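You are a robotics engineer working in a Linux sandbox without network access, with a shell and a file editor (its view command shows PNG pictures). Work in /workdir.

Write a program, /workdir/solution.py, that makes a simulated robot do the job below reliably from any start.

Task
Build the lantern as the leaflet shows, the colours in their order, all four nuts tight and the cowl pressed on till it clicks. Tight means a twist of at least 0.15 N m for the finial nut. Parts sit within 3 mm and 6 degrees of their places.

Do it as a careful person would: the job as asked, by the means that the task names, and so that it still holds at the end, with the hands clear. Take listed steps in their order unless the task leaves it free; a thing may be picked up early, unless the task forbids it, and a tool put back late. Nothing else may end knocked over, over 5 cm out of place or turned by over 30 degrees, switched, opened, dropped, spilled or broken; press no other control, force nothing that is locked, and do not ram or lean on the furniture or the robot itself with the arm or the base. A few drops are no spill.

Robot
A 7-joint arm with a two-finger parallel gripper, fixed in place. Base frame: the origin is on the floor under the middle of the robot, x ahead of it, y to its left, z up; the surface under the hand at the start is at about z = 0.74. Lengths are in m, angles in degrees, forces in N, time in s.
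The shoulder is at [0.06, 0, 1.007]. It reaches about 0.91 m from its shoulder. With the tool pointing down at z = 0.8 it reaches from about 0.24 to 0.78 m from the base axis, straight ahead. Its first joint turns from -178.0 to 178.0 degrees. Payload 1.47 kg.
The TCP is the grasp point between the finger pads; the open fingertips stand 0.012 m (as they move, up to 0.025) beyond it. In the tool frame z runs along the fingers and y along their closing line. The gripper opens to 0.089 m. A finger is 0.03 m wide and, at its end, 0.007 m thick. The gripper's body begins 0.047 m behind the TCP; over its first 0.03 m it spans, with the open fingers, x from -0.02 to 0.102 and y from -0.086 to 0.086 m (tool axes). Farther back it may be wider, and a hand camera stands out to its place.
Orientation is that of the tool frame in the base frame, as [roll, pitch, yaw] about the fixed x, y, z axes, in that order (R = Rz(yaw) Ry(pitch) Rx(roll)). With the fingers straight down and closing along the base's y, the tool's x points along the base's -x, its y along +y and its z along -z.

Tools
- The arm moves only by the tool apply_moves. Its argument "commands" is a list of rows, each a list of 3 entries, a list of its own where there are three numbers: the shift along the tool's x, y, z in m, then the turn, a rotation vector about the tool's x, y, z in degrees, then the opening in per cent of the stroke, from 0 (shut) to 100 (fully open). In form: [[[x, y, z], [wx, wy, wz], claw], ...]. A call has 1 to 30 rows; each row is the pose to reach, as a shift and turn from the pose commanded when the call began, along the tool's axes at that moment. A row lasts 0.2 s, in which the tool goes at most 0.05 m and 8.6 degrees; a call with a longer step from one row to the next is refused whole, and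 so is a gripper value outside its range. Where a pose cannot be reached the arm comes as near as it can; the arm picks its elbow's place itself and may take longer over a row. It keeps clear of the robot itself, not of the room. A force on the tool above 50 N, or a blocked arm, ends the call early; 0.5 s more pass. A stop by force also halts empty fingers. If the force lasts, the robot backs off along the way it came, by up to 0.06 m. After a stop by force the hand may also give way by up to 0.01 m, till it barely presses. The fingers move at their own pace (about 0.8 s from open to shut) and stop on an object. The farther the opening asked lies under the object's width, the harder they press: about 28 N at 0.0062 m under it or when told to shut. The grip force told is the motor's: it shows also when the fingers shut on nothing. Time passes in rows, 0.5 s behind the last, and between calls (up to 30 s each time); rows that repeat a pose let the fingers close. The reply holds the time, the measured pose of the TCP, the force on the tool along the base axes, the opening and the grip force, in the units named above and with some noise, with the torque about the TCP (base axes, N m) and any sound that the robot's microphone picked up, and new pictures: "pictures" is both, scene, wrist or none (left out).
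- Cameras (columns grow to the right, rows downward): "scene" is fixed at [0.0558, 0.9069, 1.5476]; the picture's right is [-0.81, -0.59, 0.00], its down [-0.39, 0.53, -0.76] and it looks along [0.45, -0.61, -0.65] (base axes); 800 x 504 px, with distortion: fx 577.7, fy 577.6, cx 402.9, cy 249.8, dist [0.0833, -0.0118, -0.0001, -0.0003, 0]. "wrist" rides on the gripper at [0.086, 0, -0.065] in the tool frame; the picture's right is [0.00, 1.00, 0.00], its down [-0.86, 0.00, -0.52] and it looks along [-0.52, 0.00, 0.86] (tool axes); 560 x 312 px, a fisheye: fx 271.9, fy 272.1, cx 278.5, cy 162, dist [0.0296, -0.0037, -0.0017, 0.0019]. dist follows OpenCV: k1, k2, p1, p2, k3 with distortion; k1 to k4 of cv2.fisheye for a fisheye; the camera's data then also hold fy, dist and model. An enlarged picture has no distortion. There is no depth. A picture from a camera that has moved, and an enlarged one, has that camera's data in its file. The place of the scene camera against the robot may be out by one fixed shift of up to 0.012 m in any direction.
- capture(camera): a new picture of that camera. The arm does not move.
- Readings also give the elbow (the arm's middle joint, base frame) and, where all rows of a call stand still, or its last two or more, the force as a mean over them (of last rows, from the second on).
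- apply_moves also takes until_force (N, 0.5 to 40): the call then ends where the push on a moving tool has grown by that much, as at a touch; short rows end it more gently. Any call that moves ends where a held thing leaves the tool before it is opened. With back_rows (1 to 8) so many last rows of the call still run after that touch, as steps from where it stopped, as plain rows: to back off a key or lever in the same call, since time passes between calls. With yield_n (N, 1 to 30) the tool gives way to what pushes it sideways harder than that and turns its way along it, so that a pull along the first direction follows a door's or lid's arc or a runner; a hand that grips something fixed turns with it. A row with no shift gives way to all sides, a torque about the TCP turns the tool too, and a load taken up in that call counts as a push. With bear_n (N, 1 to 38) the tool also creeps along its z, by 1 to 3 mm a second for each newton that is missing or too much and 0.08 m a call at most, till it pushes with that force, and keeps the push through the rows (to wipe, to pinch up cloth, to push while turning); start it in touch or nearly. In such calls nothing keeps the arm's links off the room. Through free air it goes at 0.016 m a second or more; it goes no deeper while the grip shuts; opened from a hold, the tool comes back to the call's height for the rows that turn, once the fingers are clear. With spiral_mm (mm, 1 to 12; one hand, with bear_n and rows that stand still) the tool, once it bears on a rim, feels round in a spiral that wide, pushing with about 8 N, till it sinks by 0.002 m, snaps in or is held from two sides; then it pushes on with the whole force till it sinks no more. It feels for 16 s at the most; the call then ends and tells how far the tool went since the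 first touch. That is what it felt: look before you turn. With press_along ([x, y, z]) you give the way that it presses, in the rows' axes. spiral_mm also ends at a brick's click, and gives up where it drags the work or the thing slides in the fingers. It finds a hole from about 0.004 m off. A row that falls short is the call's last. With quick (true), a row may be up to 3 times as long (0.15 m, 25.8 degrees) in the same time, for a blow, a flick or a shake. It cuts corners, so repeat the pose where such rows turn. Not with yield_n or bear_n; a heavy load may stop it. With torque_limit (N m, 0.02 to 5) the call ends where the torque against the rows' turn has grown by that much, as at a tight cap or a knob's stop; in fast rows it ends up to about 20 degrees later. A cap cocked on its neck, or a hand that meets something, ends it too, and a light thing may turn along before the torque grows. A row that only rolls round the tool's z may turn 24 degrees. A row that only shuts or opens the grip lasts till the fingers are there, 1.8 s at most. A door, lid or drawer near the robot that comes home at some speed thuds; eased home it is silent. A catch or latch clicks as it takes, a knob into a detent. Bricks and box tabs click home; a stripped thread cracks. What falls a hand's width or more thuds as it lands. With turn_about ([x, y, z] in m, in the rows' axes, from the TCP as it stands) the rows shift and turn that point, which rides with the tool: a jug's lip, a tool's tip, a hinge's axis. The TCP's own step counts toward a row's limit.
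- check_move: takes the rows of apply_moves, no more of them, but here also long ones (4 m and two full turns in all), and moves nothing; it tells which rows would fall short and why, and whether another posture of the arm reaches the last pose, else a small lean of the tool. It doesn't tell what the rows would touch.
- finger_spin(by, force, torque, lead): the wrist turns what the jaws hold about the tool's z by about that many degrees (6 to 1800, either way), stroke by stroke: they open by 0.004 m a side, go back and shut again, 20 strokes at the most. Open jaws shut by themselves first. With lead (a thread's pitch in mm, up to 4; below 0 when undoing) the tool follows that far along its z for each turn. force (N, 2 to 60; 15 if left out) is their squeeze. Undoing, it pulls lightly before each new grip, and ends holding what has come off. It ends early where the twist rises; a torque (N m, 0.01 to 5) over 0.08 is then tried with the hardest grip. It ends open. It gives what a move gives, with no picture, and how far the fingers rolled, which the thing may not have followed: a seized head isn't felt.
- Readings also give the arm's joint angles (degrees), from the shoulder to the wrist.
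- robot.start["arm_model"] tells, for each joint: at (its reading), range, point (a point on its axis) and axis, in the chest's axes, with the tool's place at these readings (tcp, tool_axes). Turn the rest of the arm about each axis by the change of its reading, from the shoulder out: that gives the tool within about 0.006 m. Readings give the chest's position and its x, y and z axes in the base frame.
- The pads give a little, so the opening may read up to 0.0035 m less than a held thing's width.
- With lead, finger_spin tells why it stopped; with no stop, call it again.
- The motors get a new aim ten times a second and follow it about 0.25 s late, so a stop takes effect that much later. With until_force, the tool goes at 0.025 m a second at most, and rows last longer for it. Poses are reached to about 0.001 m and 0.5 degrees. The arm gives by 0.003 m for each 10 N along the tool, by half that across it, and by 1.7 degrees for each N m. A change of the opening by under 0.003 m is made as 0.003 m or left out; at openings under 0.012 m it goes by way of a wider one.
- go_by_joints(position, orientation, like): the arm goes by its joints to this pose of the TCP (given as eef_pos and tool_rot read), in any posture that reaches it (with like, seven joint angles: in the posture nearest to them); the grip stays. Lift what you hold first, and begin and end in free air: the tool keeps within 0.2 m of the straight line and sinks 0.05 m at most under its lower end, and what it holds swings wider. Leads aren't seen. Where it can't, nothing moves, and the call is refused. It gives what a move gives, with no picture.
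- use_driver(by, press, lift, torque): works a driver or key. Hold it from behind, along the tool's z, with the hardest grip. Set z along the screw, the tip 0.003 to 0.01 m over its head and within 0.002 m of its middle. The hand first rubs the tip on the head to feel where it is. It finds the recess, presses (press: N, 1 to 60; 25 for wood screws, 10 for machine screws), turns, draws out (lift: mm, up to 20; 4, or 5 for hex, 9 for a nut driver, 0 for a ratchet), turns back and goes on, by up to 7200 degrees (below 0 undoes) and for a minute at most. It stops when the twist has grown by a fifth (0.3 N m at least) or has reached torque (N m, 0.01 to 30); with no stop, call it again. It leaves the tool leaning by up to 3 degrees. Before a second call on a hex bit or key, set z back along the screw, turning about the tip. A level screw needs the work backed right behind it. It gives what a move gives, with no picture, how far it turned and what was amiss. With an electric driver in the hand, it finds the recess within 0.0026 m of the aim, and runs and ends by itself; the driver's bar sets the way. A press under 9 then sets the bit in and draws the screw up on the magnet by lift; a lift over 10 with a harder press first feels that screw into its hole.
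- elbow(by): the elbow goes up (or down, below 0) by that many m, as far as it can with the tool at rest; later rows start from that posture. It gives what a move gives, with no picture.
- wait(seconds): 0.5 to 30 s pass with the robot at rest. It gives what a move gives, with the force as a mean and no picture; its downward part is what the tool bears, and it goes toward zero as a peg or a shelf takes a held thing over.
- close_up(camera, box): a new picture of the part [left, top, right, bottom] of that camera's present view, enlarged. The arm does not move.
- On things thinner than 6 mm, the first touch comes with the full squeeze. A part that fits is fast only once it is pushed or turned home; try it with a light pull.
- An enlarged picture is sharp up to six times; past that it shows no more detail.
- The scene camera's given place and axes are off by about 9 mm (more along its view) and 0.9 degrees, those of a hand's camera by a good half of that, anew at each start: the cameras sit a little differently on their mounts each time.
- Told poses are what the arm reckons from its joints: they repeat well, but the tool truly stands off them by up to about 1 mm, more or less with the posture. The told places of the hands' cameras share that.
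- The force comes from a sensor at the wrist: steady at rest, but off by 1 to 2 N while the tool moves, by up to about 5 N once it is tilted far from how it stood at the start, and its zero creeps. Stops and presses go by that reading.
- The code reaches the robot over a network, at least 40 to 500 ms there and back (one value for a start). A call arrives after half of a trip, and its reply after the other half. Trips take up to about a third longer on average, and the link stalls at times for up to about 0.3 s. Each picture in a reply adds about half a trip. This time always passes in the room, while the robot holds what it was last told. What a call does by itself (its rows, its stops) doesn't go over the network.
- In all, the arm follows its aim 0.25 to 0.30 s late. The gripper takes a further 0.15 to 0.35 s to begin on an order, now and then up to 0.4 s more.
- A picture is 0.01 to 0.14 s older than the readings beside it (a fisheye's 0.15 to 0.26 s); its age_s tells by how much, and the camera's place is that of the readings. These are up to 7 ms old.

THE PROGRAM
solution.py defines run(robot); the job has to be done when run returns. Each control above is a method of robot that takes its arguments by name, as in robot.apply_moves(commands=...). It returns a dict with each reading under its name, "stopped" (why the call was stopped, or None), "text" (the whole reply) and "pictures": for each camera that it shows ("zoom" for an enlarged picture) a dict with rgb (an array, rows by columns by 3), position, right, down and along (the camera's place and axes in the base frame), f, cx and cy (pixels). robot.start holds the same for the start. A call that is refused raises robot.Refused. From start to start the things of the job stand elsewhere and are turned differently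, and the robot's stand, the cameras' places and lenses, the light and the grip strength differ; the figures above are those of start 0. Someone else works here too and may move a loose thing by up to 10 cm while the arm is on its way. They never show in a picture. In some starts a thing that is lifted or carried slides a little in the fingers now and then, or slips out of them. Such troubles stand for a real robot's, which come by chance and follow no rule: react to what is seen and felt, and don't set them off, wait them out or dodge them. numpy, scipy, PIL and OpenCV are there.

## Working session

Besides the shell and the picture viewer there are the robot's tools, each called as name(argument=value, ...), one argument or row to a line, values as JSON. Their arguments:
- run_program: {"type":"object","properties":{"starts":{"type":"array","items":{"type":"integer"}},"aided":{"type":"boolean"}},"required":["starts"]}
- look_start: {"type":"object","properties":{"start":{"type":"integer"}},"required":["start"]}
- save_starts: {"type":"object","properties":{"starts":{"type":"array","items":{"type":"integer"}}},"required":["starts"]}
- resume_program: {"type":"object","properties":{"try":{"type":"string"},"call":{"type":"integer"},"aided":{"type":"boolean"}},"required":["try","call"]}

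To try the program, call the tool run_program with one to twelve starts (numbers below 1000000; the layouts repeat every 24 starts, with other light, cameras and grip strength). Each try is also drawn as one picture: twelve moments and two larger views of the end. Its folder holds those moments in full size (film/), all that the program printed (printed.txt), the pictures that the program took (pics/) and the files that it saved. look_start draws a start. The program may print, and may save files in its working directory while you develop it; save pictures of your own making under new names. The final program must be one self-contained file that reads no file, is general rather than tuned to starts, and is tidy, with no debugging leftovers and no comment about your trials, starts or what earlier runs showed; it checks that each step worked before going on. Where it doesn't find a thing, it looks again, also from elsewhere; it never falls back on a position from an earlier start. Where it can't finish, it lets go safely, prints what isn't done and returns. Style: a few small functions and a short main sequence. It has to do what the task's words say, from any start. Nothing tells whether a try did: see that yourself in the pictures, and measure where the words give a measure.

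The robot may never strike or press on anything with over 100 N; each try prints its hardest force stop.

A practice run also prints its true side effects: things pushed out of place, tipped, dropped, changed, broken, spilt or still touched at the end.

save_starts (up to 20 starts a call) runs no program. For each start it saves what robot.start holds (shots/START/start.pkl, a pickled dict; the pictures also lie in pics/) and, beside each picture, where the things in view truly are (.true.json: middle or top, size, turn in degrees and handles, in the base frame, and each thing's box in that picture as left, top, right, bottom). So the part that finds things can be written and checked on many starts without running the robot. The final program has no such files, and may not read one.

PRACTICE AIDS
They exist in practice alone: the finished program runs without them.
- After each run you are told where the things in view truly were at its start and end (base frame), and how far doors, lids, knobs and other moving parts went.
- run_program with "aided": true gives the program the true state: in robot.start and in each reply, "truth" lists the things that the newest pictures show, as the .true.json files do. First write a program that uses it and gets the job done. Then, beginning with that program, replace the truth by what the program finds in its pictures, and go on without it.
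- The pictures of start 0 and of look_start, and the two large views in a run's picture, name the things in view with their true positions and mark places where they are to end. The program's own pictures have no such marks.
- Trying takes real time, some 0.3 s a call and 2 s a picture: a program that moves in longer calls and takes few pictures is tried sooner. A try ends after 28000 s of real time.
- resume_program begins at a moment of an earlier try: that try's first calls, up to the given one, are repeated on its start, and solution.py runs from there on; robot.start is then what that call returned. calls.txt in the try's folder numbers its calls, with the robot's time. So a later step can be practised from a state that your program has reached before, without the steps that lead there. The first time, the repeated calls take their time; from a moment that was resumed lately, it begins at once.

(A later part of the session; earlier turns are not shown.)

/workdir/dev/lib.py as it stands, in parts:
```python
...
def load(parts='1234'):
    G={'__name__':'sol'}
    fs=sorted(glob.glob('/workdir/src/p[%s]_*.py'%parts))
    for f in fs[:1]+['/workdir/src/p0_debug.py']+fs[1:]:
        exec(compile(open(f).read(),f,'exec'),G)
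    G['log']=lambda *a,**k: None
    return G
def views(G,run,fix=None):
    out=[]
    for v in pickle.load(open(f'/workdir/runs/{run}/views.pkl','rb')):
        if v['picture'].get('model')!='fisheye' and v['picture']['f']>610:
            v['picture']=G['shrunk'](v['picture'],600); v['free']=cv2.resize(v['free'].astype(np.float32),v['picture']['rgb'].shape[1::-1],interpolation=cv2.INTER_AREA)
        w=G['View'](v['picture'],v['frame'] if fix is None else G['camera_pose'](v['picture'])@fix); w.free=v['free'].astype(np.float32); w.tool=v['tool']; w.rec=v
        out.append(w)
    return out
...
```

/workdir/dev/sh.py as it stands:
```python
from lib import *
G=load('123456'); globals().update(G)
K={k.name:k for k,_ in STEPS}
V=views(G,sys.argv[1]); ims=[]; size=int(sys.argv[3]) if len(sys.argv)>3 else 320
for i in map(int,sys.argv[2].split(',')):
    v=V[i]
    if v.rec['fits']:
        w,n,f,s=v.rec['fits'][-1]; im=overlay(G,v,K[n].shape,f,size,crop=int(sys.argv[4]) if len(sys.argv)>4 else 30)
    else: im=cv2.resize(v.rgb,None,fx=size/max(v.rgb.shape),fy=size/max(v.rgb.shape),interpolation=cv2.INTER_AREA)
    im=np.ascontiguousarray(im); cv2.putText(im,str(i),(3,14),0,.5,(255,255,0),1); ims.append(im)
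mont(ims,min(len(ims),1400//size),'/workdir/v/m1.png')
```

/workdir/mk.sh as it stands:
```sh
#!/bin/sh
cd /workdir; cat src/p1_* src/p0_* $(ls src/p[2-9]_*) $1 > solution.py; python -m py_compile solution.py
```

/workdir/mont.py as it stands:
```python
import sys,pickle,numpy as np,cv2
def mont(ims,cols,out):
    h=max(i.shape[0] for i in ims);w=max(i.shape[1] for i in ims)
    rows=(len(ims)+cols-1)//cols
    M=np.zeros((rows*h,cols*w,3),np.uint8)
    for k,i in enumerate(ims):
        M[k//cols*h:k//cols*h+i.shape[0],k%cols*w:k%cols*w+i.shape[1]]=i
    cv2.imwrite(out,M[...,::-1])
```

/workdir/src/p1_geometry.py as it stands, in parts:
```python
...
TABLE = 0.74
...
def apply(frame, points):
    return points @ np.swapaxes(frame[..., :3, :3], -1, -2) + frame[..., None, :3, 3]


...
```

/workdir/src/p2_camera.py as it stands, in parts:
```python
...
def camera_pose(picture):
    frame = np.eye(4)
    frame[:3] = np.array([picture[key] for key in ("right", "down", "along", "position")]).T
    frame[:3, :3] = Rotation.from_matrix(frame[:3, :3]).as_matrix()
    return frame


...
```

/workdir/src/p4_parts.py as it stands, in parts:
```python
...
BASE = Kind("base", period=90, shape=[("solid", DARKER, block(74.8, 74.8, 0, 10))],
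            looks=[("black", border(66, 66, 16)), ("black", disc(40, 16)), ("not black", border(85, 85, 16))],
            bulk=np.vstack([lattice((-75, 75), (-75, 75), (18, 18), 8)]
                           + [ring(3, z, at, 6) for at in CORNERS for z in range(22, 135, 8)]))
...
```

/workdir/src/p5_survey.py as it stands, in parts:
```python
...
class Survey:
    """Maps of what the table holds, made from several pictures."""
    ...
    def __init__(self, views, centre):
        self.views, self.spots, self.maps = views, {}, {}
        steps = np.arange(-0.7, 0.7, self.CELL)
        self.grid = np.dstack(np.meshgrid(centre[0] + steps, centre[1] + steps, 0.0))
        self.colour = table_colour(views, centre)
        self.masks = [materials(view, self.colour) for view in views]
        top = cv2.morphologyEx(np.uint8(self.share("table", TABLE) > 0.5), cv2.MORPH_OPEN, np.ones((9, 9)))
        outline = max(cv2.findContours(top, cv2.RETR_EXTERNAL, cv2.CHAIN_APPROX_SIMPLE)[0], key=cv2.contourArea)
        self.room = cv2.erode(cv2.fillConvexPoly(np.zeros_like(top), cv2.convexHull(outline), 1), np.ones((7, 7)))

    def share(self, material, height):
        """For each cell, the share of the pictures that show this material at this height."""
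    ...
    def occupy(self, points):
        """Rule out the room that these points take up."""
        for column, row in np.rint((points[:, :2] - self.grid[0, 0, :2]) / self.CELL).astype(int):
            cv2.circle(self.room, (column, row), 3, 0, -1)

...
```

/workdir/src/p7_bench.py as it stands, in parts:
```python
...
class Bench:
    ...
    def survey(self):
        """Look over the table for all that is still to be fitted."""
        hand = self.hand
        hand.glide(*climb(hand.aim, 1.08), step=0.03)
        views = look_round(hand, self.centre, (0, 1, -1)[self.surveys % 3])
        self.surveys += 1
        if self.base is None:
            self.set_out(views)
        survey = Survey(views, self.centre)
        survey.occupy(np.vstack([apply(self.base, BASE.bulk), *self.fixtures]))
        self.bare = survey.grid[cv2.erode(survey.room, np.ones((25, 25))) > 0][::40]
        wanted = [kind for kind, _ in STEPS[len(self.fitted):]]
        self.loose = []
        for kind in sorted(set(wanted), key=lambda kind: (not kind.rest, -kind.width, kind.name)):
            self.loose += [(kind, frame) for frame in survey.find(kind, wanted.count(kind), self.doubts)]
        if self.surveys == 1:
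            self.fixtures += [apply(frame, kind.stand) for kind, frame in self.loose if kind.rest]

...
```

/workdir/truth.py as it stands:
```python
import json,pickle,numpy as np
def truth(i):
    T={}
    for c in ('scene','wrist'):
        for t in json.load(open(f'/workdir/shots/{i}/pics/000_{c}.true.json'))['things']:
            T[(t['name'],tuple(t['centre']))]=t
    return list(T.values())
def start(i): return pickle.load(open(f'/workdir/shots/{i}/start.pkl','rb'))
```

run_program(
  starts=[0],
  aided=true,
)

```text
start 0: the program ran to its end; ended at 125 s after 78 calls; force stops 0; side effects: none; picture: runs/014_start0/film.png
truly, at the start (base frame, m): candle socket middle [0.415, 0.31, 0.75], turned -162.0 degrees; votive candle middle [0.429, -0.065, 0.767], turned 36.0 degrees; corner post middle [0.768, 0.061, 0.818], turned -87.0 degrees; blue pane middle [0.599, 0.33, 0.802], turned -81.0 degrees; corner post middle [0.771, 0.001, 0.818], turned -87.0 degrees; yellow pane middle [0.5, 0.315, 0.802], turned -81.0 degrees; corner post middle [0.773, -0.058, 0.818], turned -87.0 degrees; red pane middle [0.648, 0.338, 0.802], turned -81.0 degrees; corner post middle [0.776, -0.118, 0.818], turned -87.0 degrees; green pane middle [0.549, 0.323, 0.802], turned -81.0 degrees; lantern roof middle [0.577, 0.546, 0.766], turned -149.0 degrees; finial nut middle [0.364, 0.156, 0.749], turned 130.0 degrees; finial nut middle [0.372, -0.181, 0.749], turned -75.0 degrees; finial nut middle [0.586, -0.024, 0.749], turned 74.0 degrees; finial nut middle [0.512, -0.026, 0.749], turned -81.0 degrees; chimney cowl middle [0.421, 0.126, 0.753], turned -85.0 degrees
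truly, at the end (base frame, m): candle socket middle [0.415, 0.31, 0.75], turned -162.0 degrees; votive candle middle [0.429, -0.065, 0.767], turned 36.0 degrees; corner post middle [0.768, 0.061, 0.818], turned -87.0 degrees; blue pane middle [0.599, 0.33, 0.802], turned -81.0 degrees; corner post middle [0.771, 0.001, 0.818], turned -87.0 degrees; yellow pane middle [0.5, 0.315, 0.802], turned -81.0 degrees; corner post middle [0.773, -0.058, 0.818], turned -87.0 degrees; red pane middle [0.648, 0.338, 0.802], turned -81.0 degrees; corner post middle [0.776, -0.118, 0.818], turned -87.0 degrees; green pane middle [0.549, 0.323, 0.802], turned -81.0 degrees; lantern roof middle [0.577, 0.546, 0.766], turned -149.0 degrees; finial nut middle [0.364, 0.156, 0.749], turned 130.0 degrees; finial nut middle [0.372, -0.181, 0.749], turned -75.0 degrees; finial nut middle [0.586, -0.024, 0.749], turned 74.0 degrees; finial nut middle [0.512, -0.026, 0.749], turned -81.0 degrees; chimney cowl middle [0.421, 0.126, 0.753], turned -85.0 degrees
```

```bash
cd /workdir && cat runs/014_start0/log1.txt | head -40; grep -n "elbow" runs/014_start0/log2.txt | cut -c1-900; grep -n "miss\|move" runs/014_start0/log2.txt | head -60
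```

```text
calibrated [-0.49  1.1   0.2   0.06 -0.1   0.01  5.7  -2.96  3.46 -0.15 -0.73  0.13] 0.73 [ 0.5503  0.1498  0.7402  0.0599 -0.0955  0.0078]
SOCKET
  inspect #16 [37] [581.1 -15.9 740. ] sup 0.03 t 62 err [ 166.1 -325.9    0. ] tilt 0
SETBACK the socket is not where it was seen 0.0888 None
  inspect #25 [57] [583.7 -15.3 740. ] sup 0.07 t 93 err [ 168.7 -325.3    0. ] tilt 0
SETBACK the socket is not where it was seen 0.0888 None
  inspect #34 [77] [581.6 -15.4 740. ] sup 0.03 t 123 err [ 166.6 -325.4    0. ] tilt 0
SETBACK the socket is not where it was seen 0.0888 None
Traceback (most recent call last):
  File "solution.py", line 988, in run
    let_go(hand)
    ~~~~~~^^^^^^
  File "solution.py", line 926, in let_go
    kind, hand.load = hand.load.kind, None
                      ^^^^^^^^^^^^^^
AttributeError: 'NoneType' object has no attribute 'kind'

19:    [18] elbow {'by': 0.3} t: 23.5 | eef_pos: [0.395, -0.3297, 1.1002] | tool_rot: [179.9, -38.1, -44.5] | wrist_force: [0.0, 0.3, -0.1] | torque: [-0.04, 0.01, -0.03] | width: 0.0888 | finger_force: 0.0 | joint angles: [-18.5, -30.3, -22.9, 136.8, -22.7, 34.6, 16.6] | elbow: [-0.0472, 0.014, 1.2842] | out of reach, approached as far as the arm can: row 1 | chest position: [-0.0001, 0.0, 1.007] | chest axes: [[1.0, 0.0, 0.0], [0.0, 1.0, 0.0], [0.0, 0.0, 1.0]]
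1:    move [ 400.1  183.6 1079.8] [-0.1, 0.3, -0.3] 0.0888  
2:    miss [-0.  -0.4  0.2 -0.1 -0.   0. ]
3:    move [ 252.   339.3 1099.8] [-0.2, 0.0, -0.2] 0.0888  
4:    miss [-0.22 -0.02  0.12  0.03 -0.1  -0.28]
5:    move [ 389.5  334.8 1100.1] [-0.5, 0.0, 0.3] 0.0888  
6:    miss [-0.14  0.3  -0.24  0.1  -0.1  -0.01]
7:    move [ 395.4  197.6 1100. ] [-0.4, 0.2, -0.1] 0.0888  
8:    miss [-0.65 -0.07 -0.32  0.1   0.2  -0.01]
9:    move [ 512.2  125.3 1100.2] [-0.6, 0.1, -0.2] 0.0888  
10:    miss [-0.48  0.05 -0.63 -0.2   0.   -0.01]
11:    move [ 449.6    3.1 1100.3] [-0.2, 0.2, 0.0] 0.0888  
12:    miss [-0.22  0.26 -0.44  0.02 -0.1   0.17]
13:    move [ 515.  -117.7 1100.1] [-0.4, 0.1, -0.1] 0.0888  
14:    miss [ 0.04 -0.03 -0.09  0.07 -0.1  -0.08]
15:    move [ 399.4 -191.9 1099.7] [-0.3, 0.2, -0.3] 0.0888  
16:    miss [-0.23 -0.15  0.22 -0.14  0.2   0.08]
17:    move [ 395.  -329.5 1099.7] [-0.2, 0.5, -0.3] 0.0888  
18:    miss [-0.27  0.16  0.17 -0.1   0.   -0.01]
22:    move [ 493.3  132.5 1025.5] [-0.1, 0.0, 0.1] 0.0888  
23:    miss [-0.39 -1.18 -0.96  0.16  0.2  -0.13]
24:    move [614.1  42.6 981.1] [-0.2, 0.2, -0.1] 0.0888  
25:    miss [-0.19 -0.12 -0.17  0.3  -0.   -0.05]
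26:    move [573.6 137.2 971.7] [-0.3, -0.1, 0.2] 0.0888  
27:    miss [-0.49 -0.62  0.06  0.    0.2  -0.15]
28:    move [538.  126.3 972.2] [0.0, 0.4, -0.1] 0.0888  
29:    miss [-0.22  0.74 -0.44  0.1   0.1  -0.05]
30:    move [ 568.1   92.6 1044.8] [-0.1, 0.3, -0.3] 0.0888  
31:    miss [ 0.69 -0.28  0.32 -0.3  -0.1   0.05]
32:    move [544.7 272.4 981. ] [-0.1, -0.1, 0.1] 0.0888  
33:    miss [ 0.02 -0.17 -0.07 -0.   -0.2  -0.05]
34:    move [563.5 171.3 971.5] [-0.1, 0.4, -0.2] 0.0888  
35:    miss [-0.08  0.52  0.26  0.1   0.1   0.05]
36:    move [527.7 160.4 972.3] [-0.1, 0.0, -0.2] 0.0888  
37:    miss [-0.09 -0.57 -0.54 -0.2  -0.1   0.15]
52:    move [523.    4.5 957.4] [-0.4, 0.2, 0.0] 0.0888  
53:    move [517.5 -20.2 955.2] [-0.1, 0.1, 0.1] 0.0888  
54:    miss [ 0.04 -0.52 -0.22  0.1  -0.1   0.01]
57:    move [ 517.5  -20.1 1080.3] [-0.1, 0.0, -0.4] 0.0888  
58:    miss [ 0.09 -0.46 -0.29  0.09 -0.07  0.02]
59:    move [ 384.2 -267.  1100.4] [0.0, 0.3, -0.1] 0.0888  
60:    miss [ 0.17 -0.24 -0.36 -0.14 -0.    0.08]
61:    move [ 514.8 -207.  1100.1] [-0.2, 0.0, -0.4] 0.0888  
62:    miss [-0.18 -0.3  -0.27  0.03  0.3  -0.16]
63:    move [ 473.9  -69.5 1100.3] [-0.1, -0.2, -0.3] 0.0888  
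64:    miss [-0.14  0.19 -0.4   0.19  0.1  -0.19]
65:    move [ 558.4   47.6 1100.3] [0.0, 0.3, 0.1] 0.0888  
66:    miss [ 0.71  0.33  0.17 -0.03 -0.1  -0.08]
67:    move [ 453.5  147.3 1100.1] [-0.2, 0.1, -0.2] 0.0888  
68:    miss [ 0.19 -0.21 -0.02 -0.2  -0.1  -0.01]
69:    move [ 467.4  290.8 1100.4] [0.0, 0.1, 0.0] 0.0888  
70:    miss [ 0.67 -0.22  0.02 -0.22 -0.    0.15]
71:    move [ 327.3  324.2 1100.6] [0.3, 0.3, -0.3] 0.0888  
72:    miss [ 0.43 -0.01 -0.46  0.06  0.1   0.08]
73:    move [ 267.4  454.8 1100.6] [0.0, 0.1, -0.2] 0.0888  
74:    miss [ 0.26  0.07 -0.56  0.04  0.    0.07]
83:    move [518.2 -19.9 954.3] [0.2, -0.1, -0.3] 0.0888  
84:    miss [ 0.29 -0.85  0.89  0.1  -0.    0.01]
87:    move [ 518.   -20.3 1080.3] [-0.1, 0.1, -0.2] 0.0888  
88:    miss [ 0.36 -0.19 -0.16  0.09 -0.    0.02]
89:    move [ 293.7 -273.9 1099.9] [0.0, 0.2, -0.1] 0.0888  
```

```bash
cd /workdir && grep find runs/014_start0/log2.txt | head -20; cd dev; python sh.py 014_start0 "1,3,5,7" 560
```

```text
  find base 0.86 [0.551 0.149 0.   ]
  find leaflet 0.68 [ 1.003 -0.275  0.   ]
  find post 0.66 [ 0.775 -0.115  0.   ]
  find post 0.65 [ 0.775 -0.055  0.   ]
  find post 0.64 [0.767 0.061 0.   ]
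  find post 0.64 [0.775 0.001 0.   ]
  find socket 0.28 [ 0.575 -0.023  0.   ]
  find cowl 0.80 [0.423 0.129 0.   ]
  find candle 0.85 [ 0.427 -0.063  0.   ]
  find roof 0.16 [0.807 0.025 0.   ]
  find nut 0.86 [ 0.375 -0.179  0.   ]
  find nut 0.82 [ 0.511 -0.023  0.   ]
  find nut 0.42 [ 0.579 -0.023  0.   ]
  find nut 0.35 [0.371 0.149 0.   ]
  find socket 0.27 [ 0.575 -0.023  0.   ]
  find cowl 0.84 [0.423 0.129 0.   ]
  find candle 0.82 [ 0.431 -0.063  0.   ]
  find roof 0.13 [ 0.679 -0.007  0.   ]
  find nut 0.84 [ 0.375 -0.179  0.   ]
  find nut 0.81 [ 0.515 -0.023  0.   ]
```

View /workdir/v/m1.png

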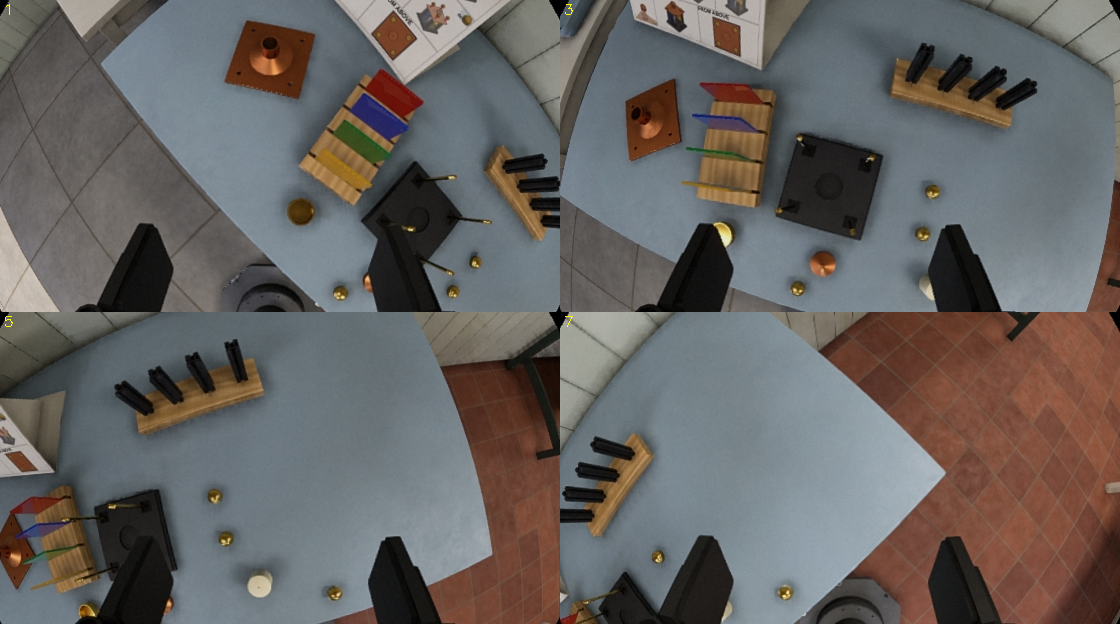

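```bash
cd /workdir/dev && cat s6.py; cat > s7.py <<'E'
from lib import *
G=load('123456'); globals().update(G)
ims=[]
for run in sys.argv[1].split(','):
    V=views(G,run)[:8]
    st=start(int(run.split('start')[1]))
    camera=camera_pose(st["pictures"]["scene"]); centre = camera[:3, 3] + camera[:3, 2] * (TABLE - camera[2, 3]) / camera[2, 2]
    S=Survey(V,centre)
    im=np.dstack([S.share("table",TABLE)*255]*3).astype(np.uint8)
    cv2.drawContours(im,cv2.findContours(S.room,cv2.RETR_EXTERNAL,cv2.CHAIN_APPROX_SIMPLE)[0],-1,(255,0,0),1)
    ims.append(im)
mont(ims,4,'/workdir/v/m1.png')
E
ls ../runs; python s7.py 014_start0,013_start9,012_start6
```

```text
from lib import *
import time
G=load('12345'); globals().update(G)
names={'candle socket':SOCKET,'votive candle':CANDLE,'corner post':POST,'lantern roof':ROOF,'finial nut':NUT,'chimney cowl':COWL,**{k.name:k for k in (GREEN,RED,YELLOW,BLUE)}}
for run in sys.argv[1:]:
    s=int(run.split('start')[1])
    fix,base,aim=pickle.load(open(f'/workdir/runs/{run}/cal.pkl','rb'))
    V=views(G,run,fix if run>'010' else None)[:8]
    t0=time.time(); S=Survey(V,aim); out=[]
    for n,k in [*names.items(),('leaflet',LEAFLET)]:
        T=[t for t in truth(s%24) if t['name']==n]; c=4 if k in (POST,NUT) else 1
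        sc=[]; G['log']=lambda *a,**k: sc.append(float(a[2]))
        F=S.find(k,c,[(base[:3,3],0.085)]); sc=sc[:len(F)]
        F+=S.find(k,1,[(base[:3,3],0.085)]+[(f[:3,3],0.06) for f in F])
        d=[int(min([norm(f[:2,3]-t['centre'][:2]) for t in T] or [0])*1000) for f in F]
        out.append(k.name.split()[0]+' '+' '.join('%.2f/%d'%(a,e) for a,e in zip(sc,d)) + (' %s %d'%(F[0][:2,3].round(2),heading(F[0])) if k in (BASE,LEAFLET) else ' y%d'%wrap(heading(F[0])-T[0]['yaw'],k.period) if k.period else ''))
    print(s,'%.1fs'%(time.time()-t0),' | '.join(out))
003_start6
004_start6
005_start6
006_start6
007_start6
008_start0
008_start1
008_start13
008_start16
008_start18
008_start21
008_start3
009_start1
009_start21
009_start3
010_start18
010_start21
011_start6
012_start6
013_start9
014_start0
```

View /workdir/v/m1.png

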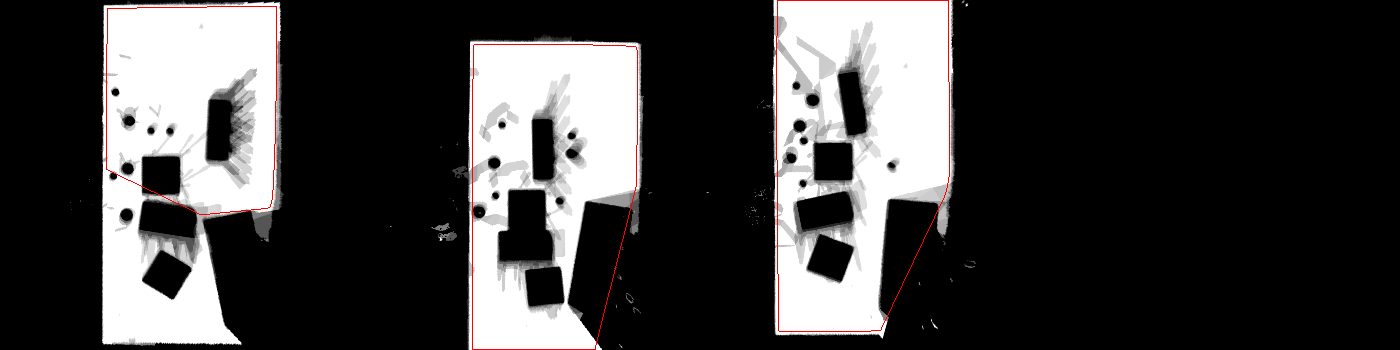

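```bash
cd /workdir && python - <<'E'
s=open('src/p5_survey.py').read()
s=s.replace("""        outline = max(cv2.findContours(top, cv2.RETR_EXTERNAL, cv2.CHAIN_APPROX_SIMPLE)[0], key=cv2.contourArea)
        self.room = cv2.erode(cv2.fillConvexPoly(np.zeros_like(top), cv2.convexHull(outline), 1), np.ones((7, 7)))
""","""        patches = cv2.findContours(top, cv2.RETR_EXTERNAL, cv2.CHAIN_APPROX_SIMPLE)[0]
        outline = cv2.convexHull(np.vstack([patch for patch in patches if cv2.contourArea(patch) > top.sum() / 20]))
        self.room = cv2.erode(cv2.fillConvexPoly(np.zeros_like(top), outline, 1), np.ones((7, 7)))
""")
open('src/p5_survey.py','w').write(s)
E
./mk.sh dev/e8.py
```

```text
(no output)
```

run_program(
  starts=[0],
  aided=true,
)

```text
start 0: the program ran to its end; ended at 207 s after 121 calls; force stops 0; side effects: none; picture: runs/015_start0/film.png
truly, at the start (base frame, m): candle socket middle [0.415, 0.31, 0.75], turned -162.0 degrees; votive candle middle [0.429, -0.065, 0.767], turned 36.0 degrees; corner post middle [0.768, 0.061, 0.818], turned -87.0 degrees; blue pane middle [0.599, 0.33, 0.802], turned -81.0 degrees; corner post middle [0.771, 0.001, 0.818], turned -87.0 degrees; yellow pane middle [0.5, 0.315, 0.802], turned -81.0 degrees; corner post middle [0.773, -0.058, 0.818], turned -87.0 degrees; red pane middle [0.648, 0.338, 0.802], turned -81.0 degrees; corner post middle [0.776, -0.118, 0.818], turned -87.0 degrees; green pane middle [0.549, 0.323, 0.802], turned -81.0 degrees; lantern roof middle [0.577, 0.546, 0.766], turned -149.0 degrees; finial nut middle [0.364, 0.156, 0.749], turned 130.0 degrees; finial nut middle [0.372, -0.181, 0.749], turned -75.0 degrees; finial nut middle [0.586, -0.024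, 0.749], turned 74.0 degrees; finial nut middle [0.512, -0.026, 0.749], turned -81.0 degrees; chimney cowl middle [0.421, 0.126, 0.753], turned -85.0 degrees
truly, at the end (base frame, m): candle socket middle [0.551, 0.15, 0.764], turned 156.0 degrees; votive candle middle [0.55, 0.15, 0.785], turned 66.0 degrees; corner post middle [0.768, 0.061, 0.818], turned -87.0 degrees; blue pane middle [0.599, 0.33, 0.802], turned -81.0 degrees; corner post middle [0.771, 0.001, 0.818], turned -87.0 degrees; yellow pane middle [0.5, 0.315, 0.802], turned -81.0 degrees; corner post middle [0.773, -0.058, 0.818], turned -87.0 degrees; red pane middle [0.648, 0.338, 0.802], turned -81.0 degrees; corner post middle [0.776, -0.118, 0.818], turned -87.0 degrees; green pane middle [0.549, 0.323, 0.802], turned -81.0 degrees; lantern roof middle [0.577, 0.546, 0.766], turned -149.0 degrees; finial nut middle [0.364, 0.156, 0.749], turned 130.0 degrees; finial nut middle [0.372, -0.181, 0.749], turned -75.0 degrees; finial nut middle [0.586, -0.024, 0.749], turned 74.0 degrees; finial nut middle [0.512, -0.026, 0.749], turned -81.0 degrees; chimney cowl middle [0.421, 0.126, 0.753], turned -85.0 degrees
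```

```bash
cd /workdir && cat runs/015_start0/log1.txt | head -40; grep -n -A8 "^POST" runs/015_start0/log2.txt | cut -c1-200; tail -8 runs/015_start0/calls.txt | cut -c1-300
```

```text
calibrated [-0.62  1.18  0.42  0.04 -0.09  0.02  5.29 -2.82  3.29 -0.17 -0.66  0.17] 0.70 [ 0.5502  0.1499  0.7404  0.0359 -0.0866  0.0168]
SOCKET
  inspect #16 [36] [415.6 309.2 740.3] sup 0.61 t 60 err [ 0.6 -0.8  0.3] tilt 0
  grasp price 0.0 roll 19 tilt 0
  near #17 [38] [415.6 309.2 740.3] sup 0.00 t 65 err [40.6 64.2  0.3] tilt 0
SETBACK the socket has been moved 0.0588 None
  inspect #26 [58] [375.7 244.7 740.4] sup 0.57 t 96 err [ 0.7 -0.3  0.4] tilt 0
  grasp price 0.0 roll 7 tilt 0
  near #27 [60] [375.  244.7 740.4] sup 0.69 t 101 err [ 0.  -0.3  0.4] tilt 0
  seat price 11.1 [ 16.99   0.51   0.78 -16.97   0.09]
  hold #28 [65] [550.2 150.5 774.8] sup 0.57 t 113 err [0.2 0.4 0.8] tilt 0
    held change [-0.1  0.2  0.1  0.1 -0.   0. ] 0.0448
  down 6 [0.2 0.4 0.2 0.1 0.  0.3] [-0.1, 0.0, 0.0] [-0.02, 0.03, -0.02] 
CANDLE
  inspect #29 [71] [428.9 -65.2 740.1] sup 0.90 t 124 err [-0.1 -0.2  0.1] tilt 0
  grasp price 0.0 roll -5 tilt 0
  near #30 [73] [428.7 -65.2 740.7] sup 0.84 t 128 err [-0.3 -0.2  0.7] tilt 0
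  seat price 6.9 [17.02  0.51  0.8  -2.1   0.19]
  hold #31 [78] [552.4 149.6 773.8] sup 0.24 t 141 err [  1.    0.5 -26.2] tilt 0
    held change [  0.7  -0.5 -26.3  -0.2  -0.4   0. ] 0.0367
  down 6 [ 0.  -0.3  0.4  0.1 -0.1 -0.1] [-0.1, 0.4, 0.7] [-0.05, 0.05, -0.01] 
POST
SETBACK no post was found 0.0496 None
  inspect #40 [102] [739.4  40.1 765. ] sup 0.06 t 180 err [-28.6 -20.9  -0.5] tilt 0 dyaw -32.6
SETBACK the post is not where it was seen 0.0596 None
SETBACK no post was found 0.0697 None
Traceback (most recent call last):
  File "solution.py", line 989, in run
    let_go(hand)
    ~~~~~~^^^^^^
  File "solution.py", line 927, in let_go
    kind, hand.load = hand.load.kind, None
                      ^^^^^^^^^^^^^^
AttributeError: 'NoneType' object has no attribute 'kind'

135:POST
136-SETBACK no post was found 0.0496 None
137-    move [ 550.9  149.4 1080.2] [0.0, 0.2, -0.2] 0.0596  
138-    miss [ 0.53  0.65 -0.2   0.2  -0.17  0.06]
139-    move [ 264.2  296.4 1099.7] [0.2, 0.2, -0.2] 0.0596  
140-    miss [-0.19  0.36  0.24 -0.08 -0.2   0.17]
141-    move [ 394.9  285.3 1099.7] [-0.4, 0.3, 0.0] 0.0596  
142-    miss [-0.23  0.51  0.2   0.17 -0.2  -0.08]
143-    move [ 385.1  155.3 1099.9] [-0.2, 0.4, -0.1] 0.0596  
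114 197.7 s capture
115 199.7 s apply_moves
116 199.9 s capture
117 201.9 s apply_moves
118 202.1 s capture
119 204.2 s apply_moves
120 204.4 s capture
121 207.4 s apply_moves
```

```bash
cd /workdir && python - <<'E'
s=open('src/p7_bench.py').read()
s=s.replace("""        survey.occupy(np.vstack([apply(self.base, BASE.bulk), *self.fixtures]))
""","""        survey.occupy(apply(self.base, BASE.bulk))
""").replace("""            self.loose += [(kind, frame) for frame in survey.find""","""            if not kind.rest and self.fixtures:
                survey.occupy(np.vstack(self.fixtures))
            self.loose += [(kind, frame) for frame in survey.find""")
open('src/p7_bench.py','w').write(s)
E
./mk.sh dev/e8.py
```

```text
(no output)
```

run_program(
  starts=[0],
  aided=true,
)

```text
start 0: the program ran to its end; ended at 629 s after 201 calls; force stops 0; side effects: none; picture: runs/016_start0/film.png
truly, at the start (base frame, m): candle socket middle [0.415, 0.31, 0.75], turned -162.0 degrees; votive candle middle [0.429, -0.065, 0.767], turned 36.0 degrees; corner post middle [0.768, 0.061, 0.818], turned -87.0 degrees; blue pane middle [0.599, 0.33, 0.802], turned -81.0 degrees; corner post middle [0.771, 0.001, 0.818], turned -87.0 degrees; yellow pane middle [0.5, 0.315, 0.802], turned -81.0 degrees; corner post middle [0.773, -0.058, 0.818], turned -87.0 degrees; red pane middle [0.648, 0.338, 0.802], turned -81.0 degrees; corner post middle [0.776, -0.118, 0.818], turned -87.0 degrees; green pane middle [0.549, 0.323, 0.802], turned -81.0 degrees; lantern roof middle [0.577, 0.546, 0.766], turned -149.0 degrees; finial nut middle [0.364, 0.156, 0.749], turned 130.0 degrees; finial nut middle [0.372, -0.181, 0.749], turned -75.0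 degrees; finial nut middle [0.586, -0.024, 0.749], turned 74.0 degrees; finial nut middle [0.512, -0.026, 0.749], turned -81.0 degrees; chimney cowl middle [0.421, 0.126, 0.753], turned -85.0 degrees
truly, at the end (base frame, m): corner post middle [0.598, 0.198, 0.807], turned -90.0 degrees; blue pane middle [0.503, 0.15, 0.809], turned -90.0 degrees; corner post middle [0.598, 0.102, 0.807], turned -90.0 degrees; corner post middle [0.502, 0.198, 0.807], turned -90.0 degrees; red pane middle [0.598, 0.15, 0.809], turned -90.0 degrees; corner post middle [0.502, 0.102, 0.807], turned -90.0 degrees; green pane middle [0.55, 0.198, 0.809], turned 180.0 degrees; lantern roof middle [0.551, 0.15, 0.885], turned -180.0 degrees; finial nut middle [0.598, 0.198, 0.875], turned 80.0 degrees; finial nut middle [0.372, -0.181, 0.749], turned -75.0 degrees; finial nut middle [0.512, -0.026, 0.749], turned -81.0 degrees; chimney cowl middle [0.421, 0.126, 0.753], turned -85.0 degrees; lantern base middle [0.55, 0.15, 0.807], turned -90.0 degrees; slotted block middle [0.574, 0.327, 0.756], turned -81.0 degrees; post block middle [0.772, -0.028, 0.77], turned -88.0 degrees; leaflet middle [0.86, 0.518, 0.873], turned -102.0 degrees
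```

```bash
cd /workdir && cat runs/016_start0/log1.txt | cut -c1-700 | sed -n '16,200p'
```

```text
    held change [  1.2  -0.3 -27.4  -0.2  -0.6  -0. ] 0.0367
  down 6 [-0.3  0.5  0.7 -0.1  0.  -0.1] [-0.1, -0.3, 1.1] [-0.03, 0.05, 0.0] 
POST
  inspect #22 [62] [768.   61.  764.6] sup 0.82 t 118 err [ 0.   0.  -0.9] tilt 0 dyaw -0.4
  grasp price 4.8 roll -2 tilt 5
  near #23 [64] [767.9  60.9 764.6] sup 0.70 t 122 err [-0.1 -0.1 -0.9] tilt 0 dyaw -0.3
  seat price 0.9 [ 20.14   0.57   0.85 -20.16   5.09]
  hold #24 [69] [597.9 197.6 909.7] sup 0.62 t 134 err [-1.  -0.1 -0.8] tilt 0 dyaw -0.0
    held change [-0.2 -0.3 -0.5 -0.   0.   0. ] 0.0199
  down 6 [  1.2   0.2 119.   -0.   -0.1   0. ] [0.1, 0.2, -0.9] [-0.02, 0.03, -0.02] 
  down 12 [ 0.4  0.4 -0.9 -0.  -0.3  0. ] [-5.2, -1.4, 8.3] [-0.06, 0.11, -0.01] 
POST
  inspect #25 [77] [770.7   1.  764.7] sup 0.72 t 155 err [-0.3 -0.  -0.8] tilt 0 dyaw -0.5
  grasp price 5.7 roll 2 tilt 5
  near #26 [79] [770.9   1.  764.3] sup 0.75 t 159 err [-0.1 -0.  -1.2] tilt 0 dyaw -0.4
  seat price 0.9 [ 10.71   0.55   0.85 -10.73   4.79]
  hold #27 [84] [598.7 102.1 910.8] sup 0.69 t 171 err [-0.6  0.   0.3] tilt 0 dyaw 0.2
    held change [ 0.2  0.1  0.4  0.1 -0.2 -0. ] 0.0199
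  down 6 [ 0.5  0.3  0.  -0.  -0.1 -0.3] [-0.3, 0.1, 0.4] [0.0, 0.0, -0.02] 
POST
  inspect #28 [91] [773.4 -59.  764.7] sup 0.78 t 190 err [-0.6 -1.  -0.8] tilt 0 dyaw -0.5
  grasp price 7.1 roll 7 tilt 10
  near #29 [93] [773.6 -59.  764.8] sup 0.64 t 194 err [-0.4 -1.  -0.7] tilt 0 dyaw -0.3
  seat price 1.5 [ 23.97   0.49   0.85 -23.99   9.99]
  hold #30 [98] [501.2 197.2 909.7] sup 0.59 t 207 err [-0.6 -0.6 -0.8] tilt 0 dyaw -0.2
    held change [-0.6 -0.2 -0.7  0.   0.1  0. ] 0.0199
  down 6 [-0.   0.1 -0.6 -0.2  0.2 -0.2] [-0.2, 0.2, 0.5] [-0.03, 0.02, -0.03] 
POST
  inspect #31 [105] [ 776.  -119.   764.7] sup 0.63 t 227 err [ 0.  -1.  -0.8] tilt 0 dyaw -0.7
  grasp price 2.3 roll 12 tilt 10
  near #32 [107] [ 775.8 -118.8  764.7] sup 0.66 t 231 err [-0.2 -0.8 -0.8] tilt 0 dyaw -0.5
  seat price 1.4 [ 12.89   0.46   0.85 -12.91  10.19]
  hold #33 [112] [502.3 101.6 909.9] sup 0.69 t 244 err [-0.8 -0.3 -0.6] tilt 0 dyaw 0.0
    held change [-0.4 -0.5 -0.7 -0.1  0.1  0. ] 0.0199
  down 6 [ 0.5 -0.2 -1.  -0.  -0.1  0. ] [-0.9, 0.2, 0.3] [-0.02, -0.03, -0.02] 
GREEN PANE
  inspect #34 [119] [549.3 322.8 752. ] sup 0.78 t 263 err [ 0.3 -0.2  0. ] tilt 0 dyaw -0.3
  grasp price 1.9 roll 65 tilt 0
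  near #35 [121] [549.3 322.1 752.1] sup 0.50 t 269 err [ 0.3 -0.9  0.1] tilt 0 dyaw -0.2
  seat price 0.1 [ 21.98   0.53   0.85 -22.     0.09]
  down 6 [ 0.9  0.5  1.   0.1  0.1 -0.2] [-0.5, 0.5, 0.5] [-0.08, -0.03, -0.01] 
RED PANE
  inspect #36 [132] [648.  337.8 752. ] sup 0.75 t 301 err [-0.  -0.2 -0. ] tilt 0 dyaw -0.4
  grasp price 1.7 roll 69 tilt 0
  near #37 [134] [647.9 337.8 752. ] sup 0.58 t 307 err [-0.1 -0.2  0. ] tilt 0 dyaw -0.4
  seat price 0.6 [15.53  0.56  0.85 74.45 -0.09]
  down 6 [ 0.  -0.1  0.6  0.1  0.   0.2] [-0.1, 0.6, 0.4] [-0.02, -0.02, -0.01] 
YELLOW PANE
  inspect #38 [145] [499.5 315.1 751.7] sup 0.74 t 337 err [-0.5  0.1 -0.3] tilt 0 dyaw -0.4
  grasp price 0.4 roll 63 tilt 0
  near #39 [147] [499.5 314.7 751.7] sup 0.48 t 343 err [-0.5 -0.3 -0.3] tilt 0 dyaw -0.9
  seat price 0.0 [ 11.72   0.5    0.85 -11.74   0.09]
  down 6 [ 0.6  0.2  1.1 -0.1 -0.1 -0.2] [-0.2, 0.3, 0.5] [-0.04, 0.04, -0.01] 
BLUE PANE
  inspect #40 [158] [598.1 330.2 752.1] sup 0.83 t 374 err [-0.9  0.2  0.1] tilt 0 dyaw -0.4
  grasp price 1.0 roll 67 tilt 0
  near #41 [160] [598.3 330.  752.1] sup 0.44 t 380 err [-0.7 -0.   0.1] tilt 0 dyaw -0.6
  seat price 0.5 [18.69  0.47  0.85 71.29  0.01]
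  down 6 [-0.2 -0.8  8.9  0.2  0.  -0.1] [-0.6, 0.0, 0.1] [0.04, -0.04, -0.02] 
ROOF
  inspect #42 [171] [576.9 545.9 740.4] sup 0.86 t 411 err [-0.1 -0.1  0.4] tilt 0 dyaw -0.0
  grasp price 3.0 roll -1 tilt 15
  near #43 [173] [576.5 546.  741. ] sup 0.74 t 416 err [-0.5  0.   1. ] tilt 0 dyaw -0.0
  seat price 1.5 [16.99  0.51  0.92 -1.9  15.19]
  hold #44 [178] [550.  150.  900.2] sup 0.47 t 430 err [-0.1 -0.   0.2] tilt 0 dyaw -0.1
    held change [ 0.3 -0.1  0.5 -0.1 -0.2  0. ] 0.0316
  down 6 [ 0.6 -0.1  0.4  0.  -0.  -0.1] [-0.3, 0.2, -2.5] [0.0, -0.06, -0.03] 
NUT
  inspect #45 [184] [364.4 155.3 740. ] sup 0.71 t 442 err [ 0.4 -0.7  0.5] tilt 0
  grasp price 0.3 roll 33 tilt 0
  near #46 [186] [364.1 155.2 740.3] sup 0.64 t 447 err [ 0.1 -0.8  0.8] tilt 0
  seat price 15.4 [20.18  0.57  0.89  9.9  -0.02]
  hold #47 [191] [598.3 196.9 888.2] sup 0.30 t 459 err [ 0.3 -0.1  0.7] tilt 0
    held change [-0.   0.  -0.1  0.   0.   0. ] 0.0244
  down 6 [-0.4 -0.1  7.4 -0.  -0.1 -0.1] [-0.4, 0.0, 0.4] [-0.03, -0.06, -0.04] 
call 193
t: 526.4
eef_pos: [0.598, 0.1976, 0.8959]
tool_rot: [179.4, 0.7, -140.4]
wrist_force: [-0.5, -0.1, 0.0]
mean force: [-0.41, -0.07, -0.02]
torque: [0.03, -0.07, 0.0]
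width: 0.0375
finger_force: 0.1
joint angles: [31.0, 23.6, -12.9, 98.6, 7.1, 58.1, 155.7]
elbow: [0.207, 0.074, 1.255]
chest position: [-0.0001, 0.0, 1.007]
chest axes: [[1.0, 0.0, 0.0], [0.0, 1.0, 0.0], [0.0, 0.0, 1.0]]
fingers rolled: 1070.0
strokes: 7
  spun #48 [195] [598.1 197.8 869.3] sup 0.21 t 526 err [ 0.1 -0.2  0.8] tilt 0
t: 590.0
eef_pos: [0.598, 0.1981, 0.8937]
tool_rot: [-179.9, 0.9, -140.8]
wrist_force: [-0.1, -0.2, -0.3]
mean force: [-0.14, -0.13, -0.25]
torque: [0.03, 0.0, -0.01]
width: 0.0375
finger_force: 0.0
joint angles: [33.0, 23.6, -15.0, 99.2, 7.3, 57.2, 156.2]
elbow: [0.2049, 0.0782, 1.255]
chest position: [-0.0001, 0.0, 1.007]
chest axes: [[1.0, 0.0, 0.0], [0.0, 1.0, 0.0], [0.0, 0.0, 1.0]]
fingers rolled: 900.0
strokes: 6
  spun #49 [197] [598.1 197.9 867. ] sup 0.27 t 590 err [ 0.  -0.1  1.5] tilt 0
t: 625.6
eef_pos: [0.5979, 0.198, 0.8923]
tool_rot: [179.9, -0.4, 63.0]
wrist_force: [-0.3, -0.2, 0.1]
mean force: [-0.22, -0.11, 0.02]
torque: [0.03, -0.03, -0.01]
width: 0.0375
finger_force: 0.0
joint angles: [6.9, 24.1, 15.5, 98.6, -7.2, 57.9, -38.1]
elbow: [0.223, 0.0341, 1.2539]
chest position: [-0.0001, 0.0, 1.007]
chest axes: [[1.0, 0.0, 0.0], [0.0, 1.0, 0.0], [0.0, 0.0, 1.0]]
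fingers rolled: 206.0
strokes: 4
stopped: the twist at the wrist rose to the torque asked for
  spun #50 [199] [598.1 197.8 867.2] sup 0.19 t 626 err [ 0.1 -0.2  1.7] tilt 0
```

```bash
cd /workdir/dev && python sh.py 016_start0 "47,48,49,50" 340 60; python - <<'E'
import pickle
V=pickle.load(open('/workdir/runs/016_start0/views.pkl','rb'))
for i in (46,47,50): print(V[i]['truth'])
E
cd ..; grep -n "finger_spin" runs/016_start0/log2.txt | cut -c1-1200 | sed 's/.*chest axes//' ; tail -12 runs/016_start0/calls.txt
```

```text
{'name': 'finial nut', 'centre': [0.364, 0.156, 0.749], 'size': [0.025, 0.025, 0.019], 'yaw': 130.0, 'tilt': 0, 'foot_top_z': [0.74, 0.759]}
{'name': 'finial nut', 'centre': [0.598, 0.197, 0.897], 'size': [0.025, 0.025, 0.019], 'yaw': 100.0, 'tilt': 0, 'foot_top_z': [0.887, 0.907]}
{'name': 'finial nut', 'centre': [0.598, 0.198, 0.875], 'size': [0.025, 0.025, 0.019], 'yaw': 80.0, 'tilt': 0, 'foot_top_z': [0.865, 0.884]}
: [[1.0, 0.0, 0.0], [0.0, 1.0, 0.0], [0.0, 0.0, 1.0]] | fingers rolled: 1070.0 | strokes: 7
: [[1.0, 0.0, 0.0], [0.0, 1.0, 0.0], [0.0, 0.0, 1.0]] | fingers rolled: 900.0 | strokes: 6
: [[1.0, 0.0, 0.0], [0.0, 1.0, 0.0], [0.0, 0.0, 1.0]] | fingers rolled: 206.0 | strokes: 4 | stopped: the twist at the wrist rose to the torque asked for
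190 458.6 s apply_moves
191 458.8 s close_up
192 460.3 s apply_moves
193 462.4 s apply_moves
194 526.4 s finger_spin
195 526.5 s close_up
196 590.0 s finger_spin
197 590.2 s close_up
198 625.6 s finger_spin
199 625.8 s close_up
200 626.9 s apply_moves
201 628.4 s apply_moves
```

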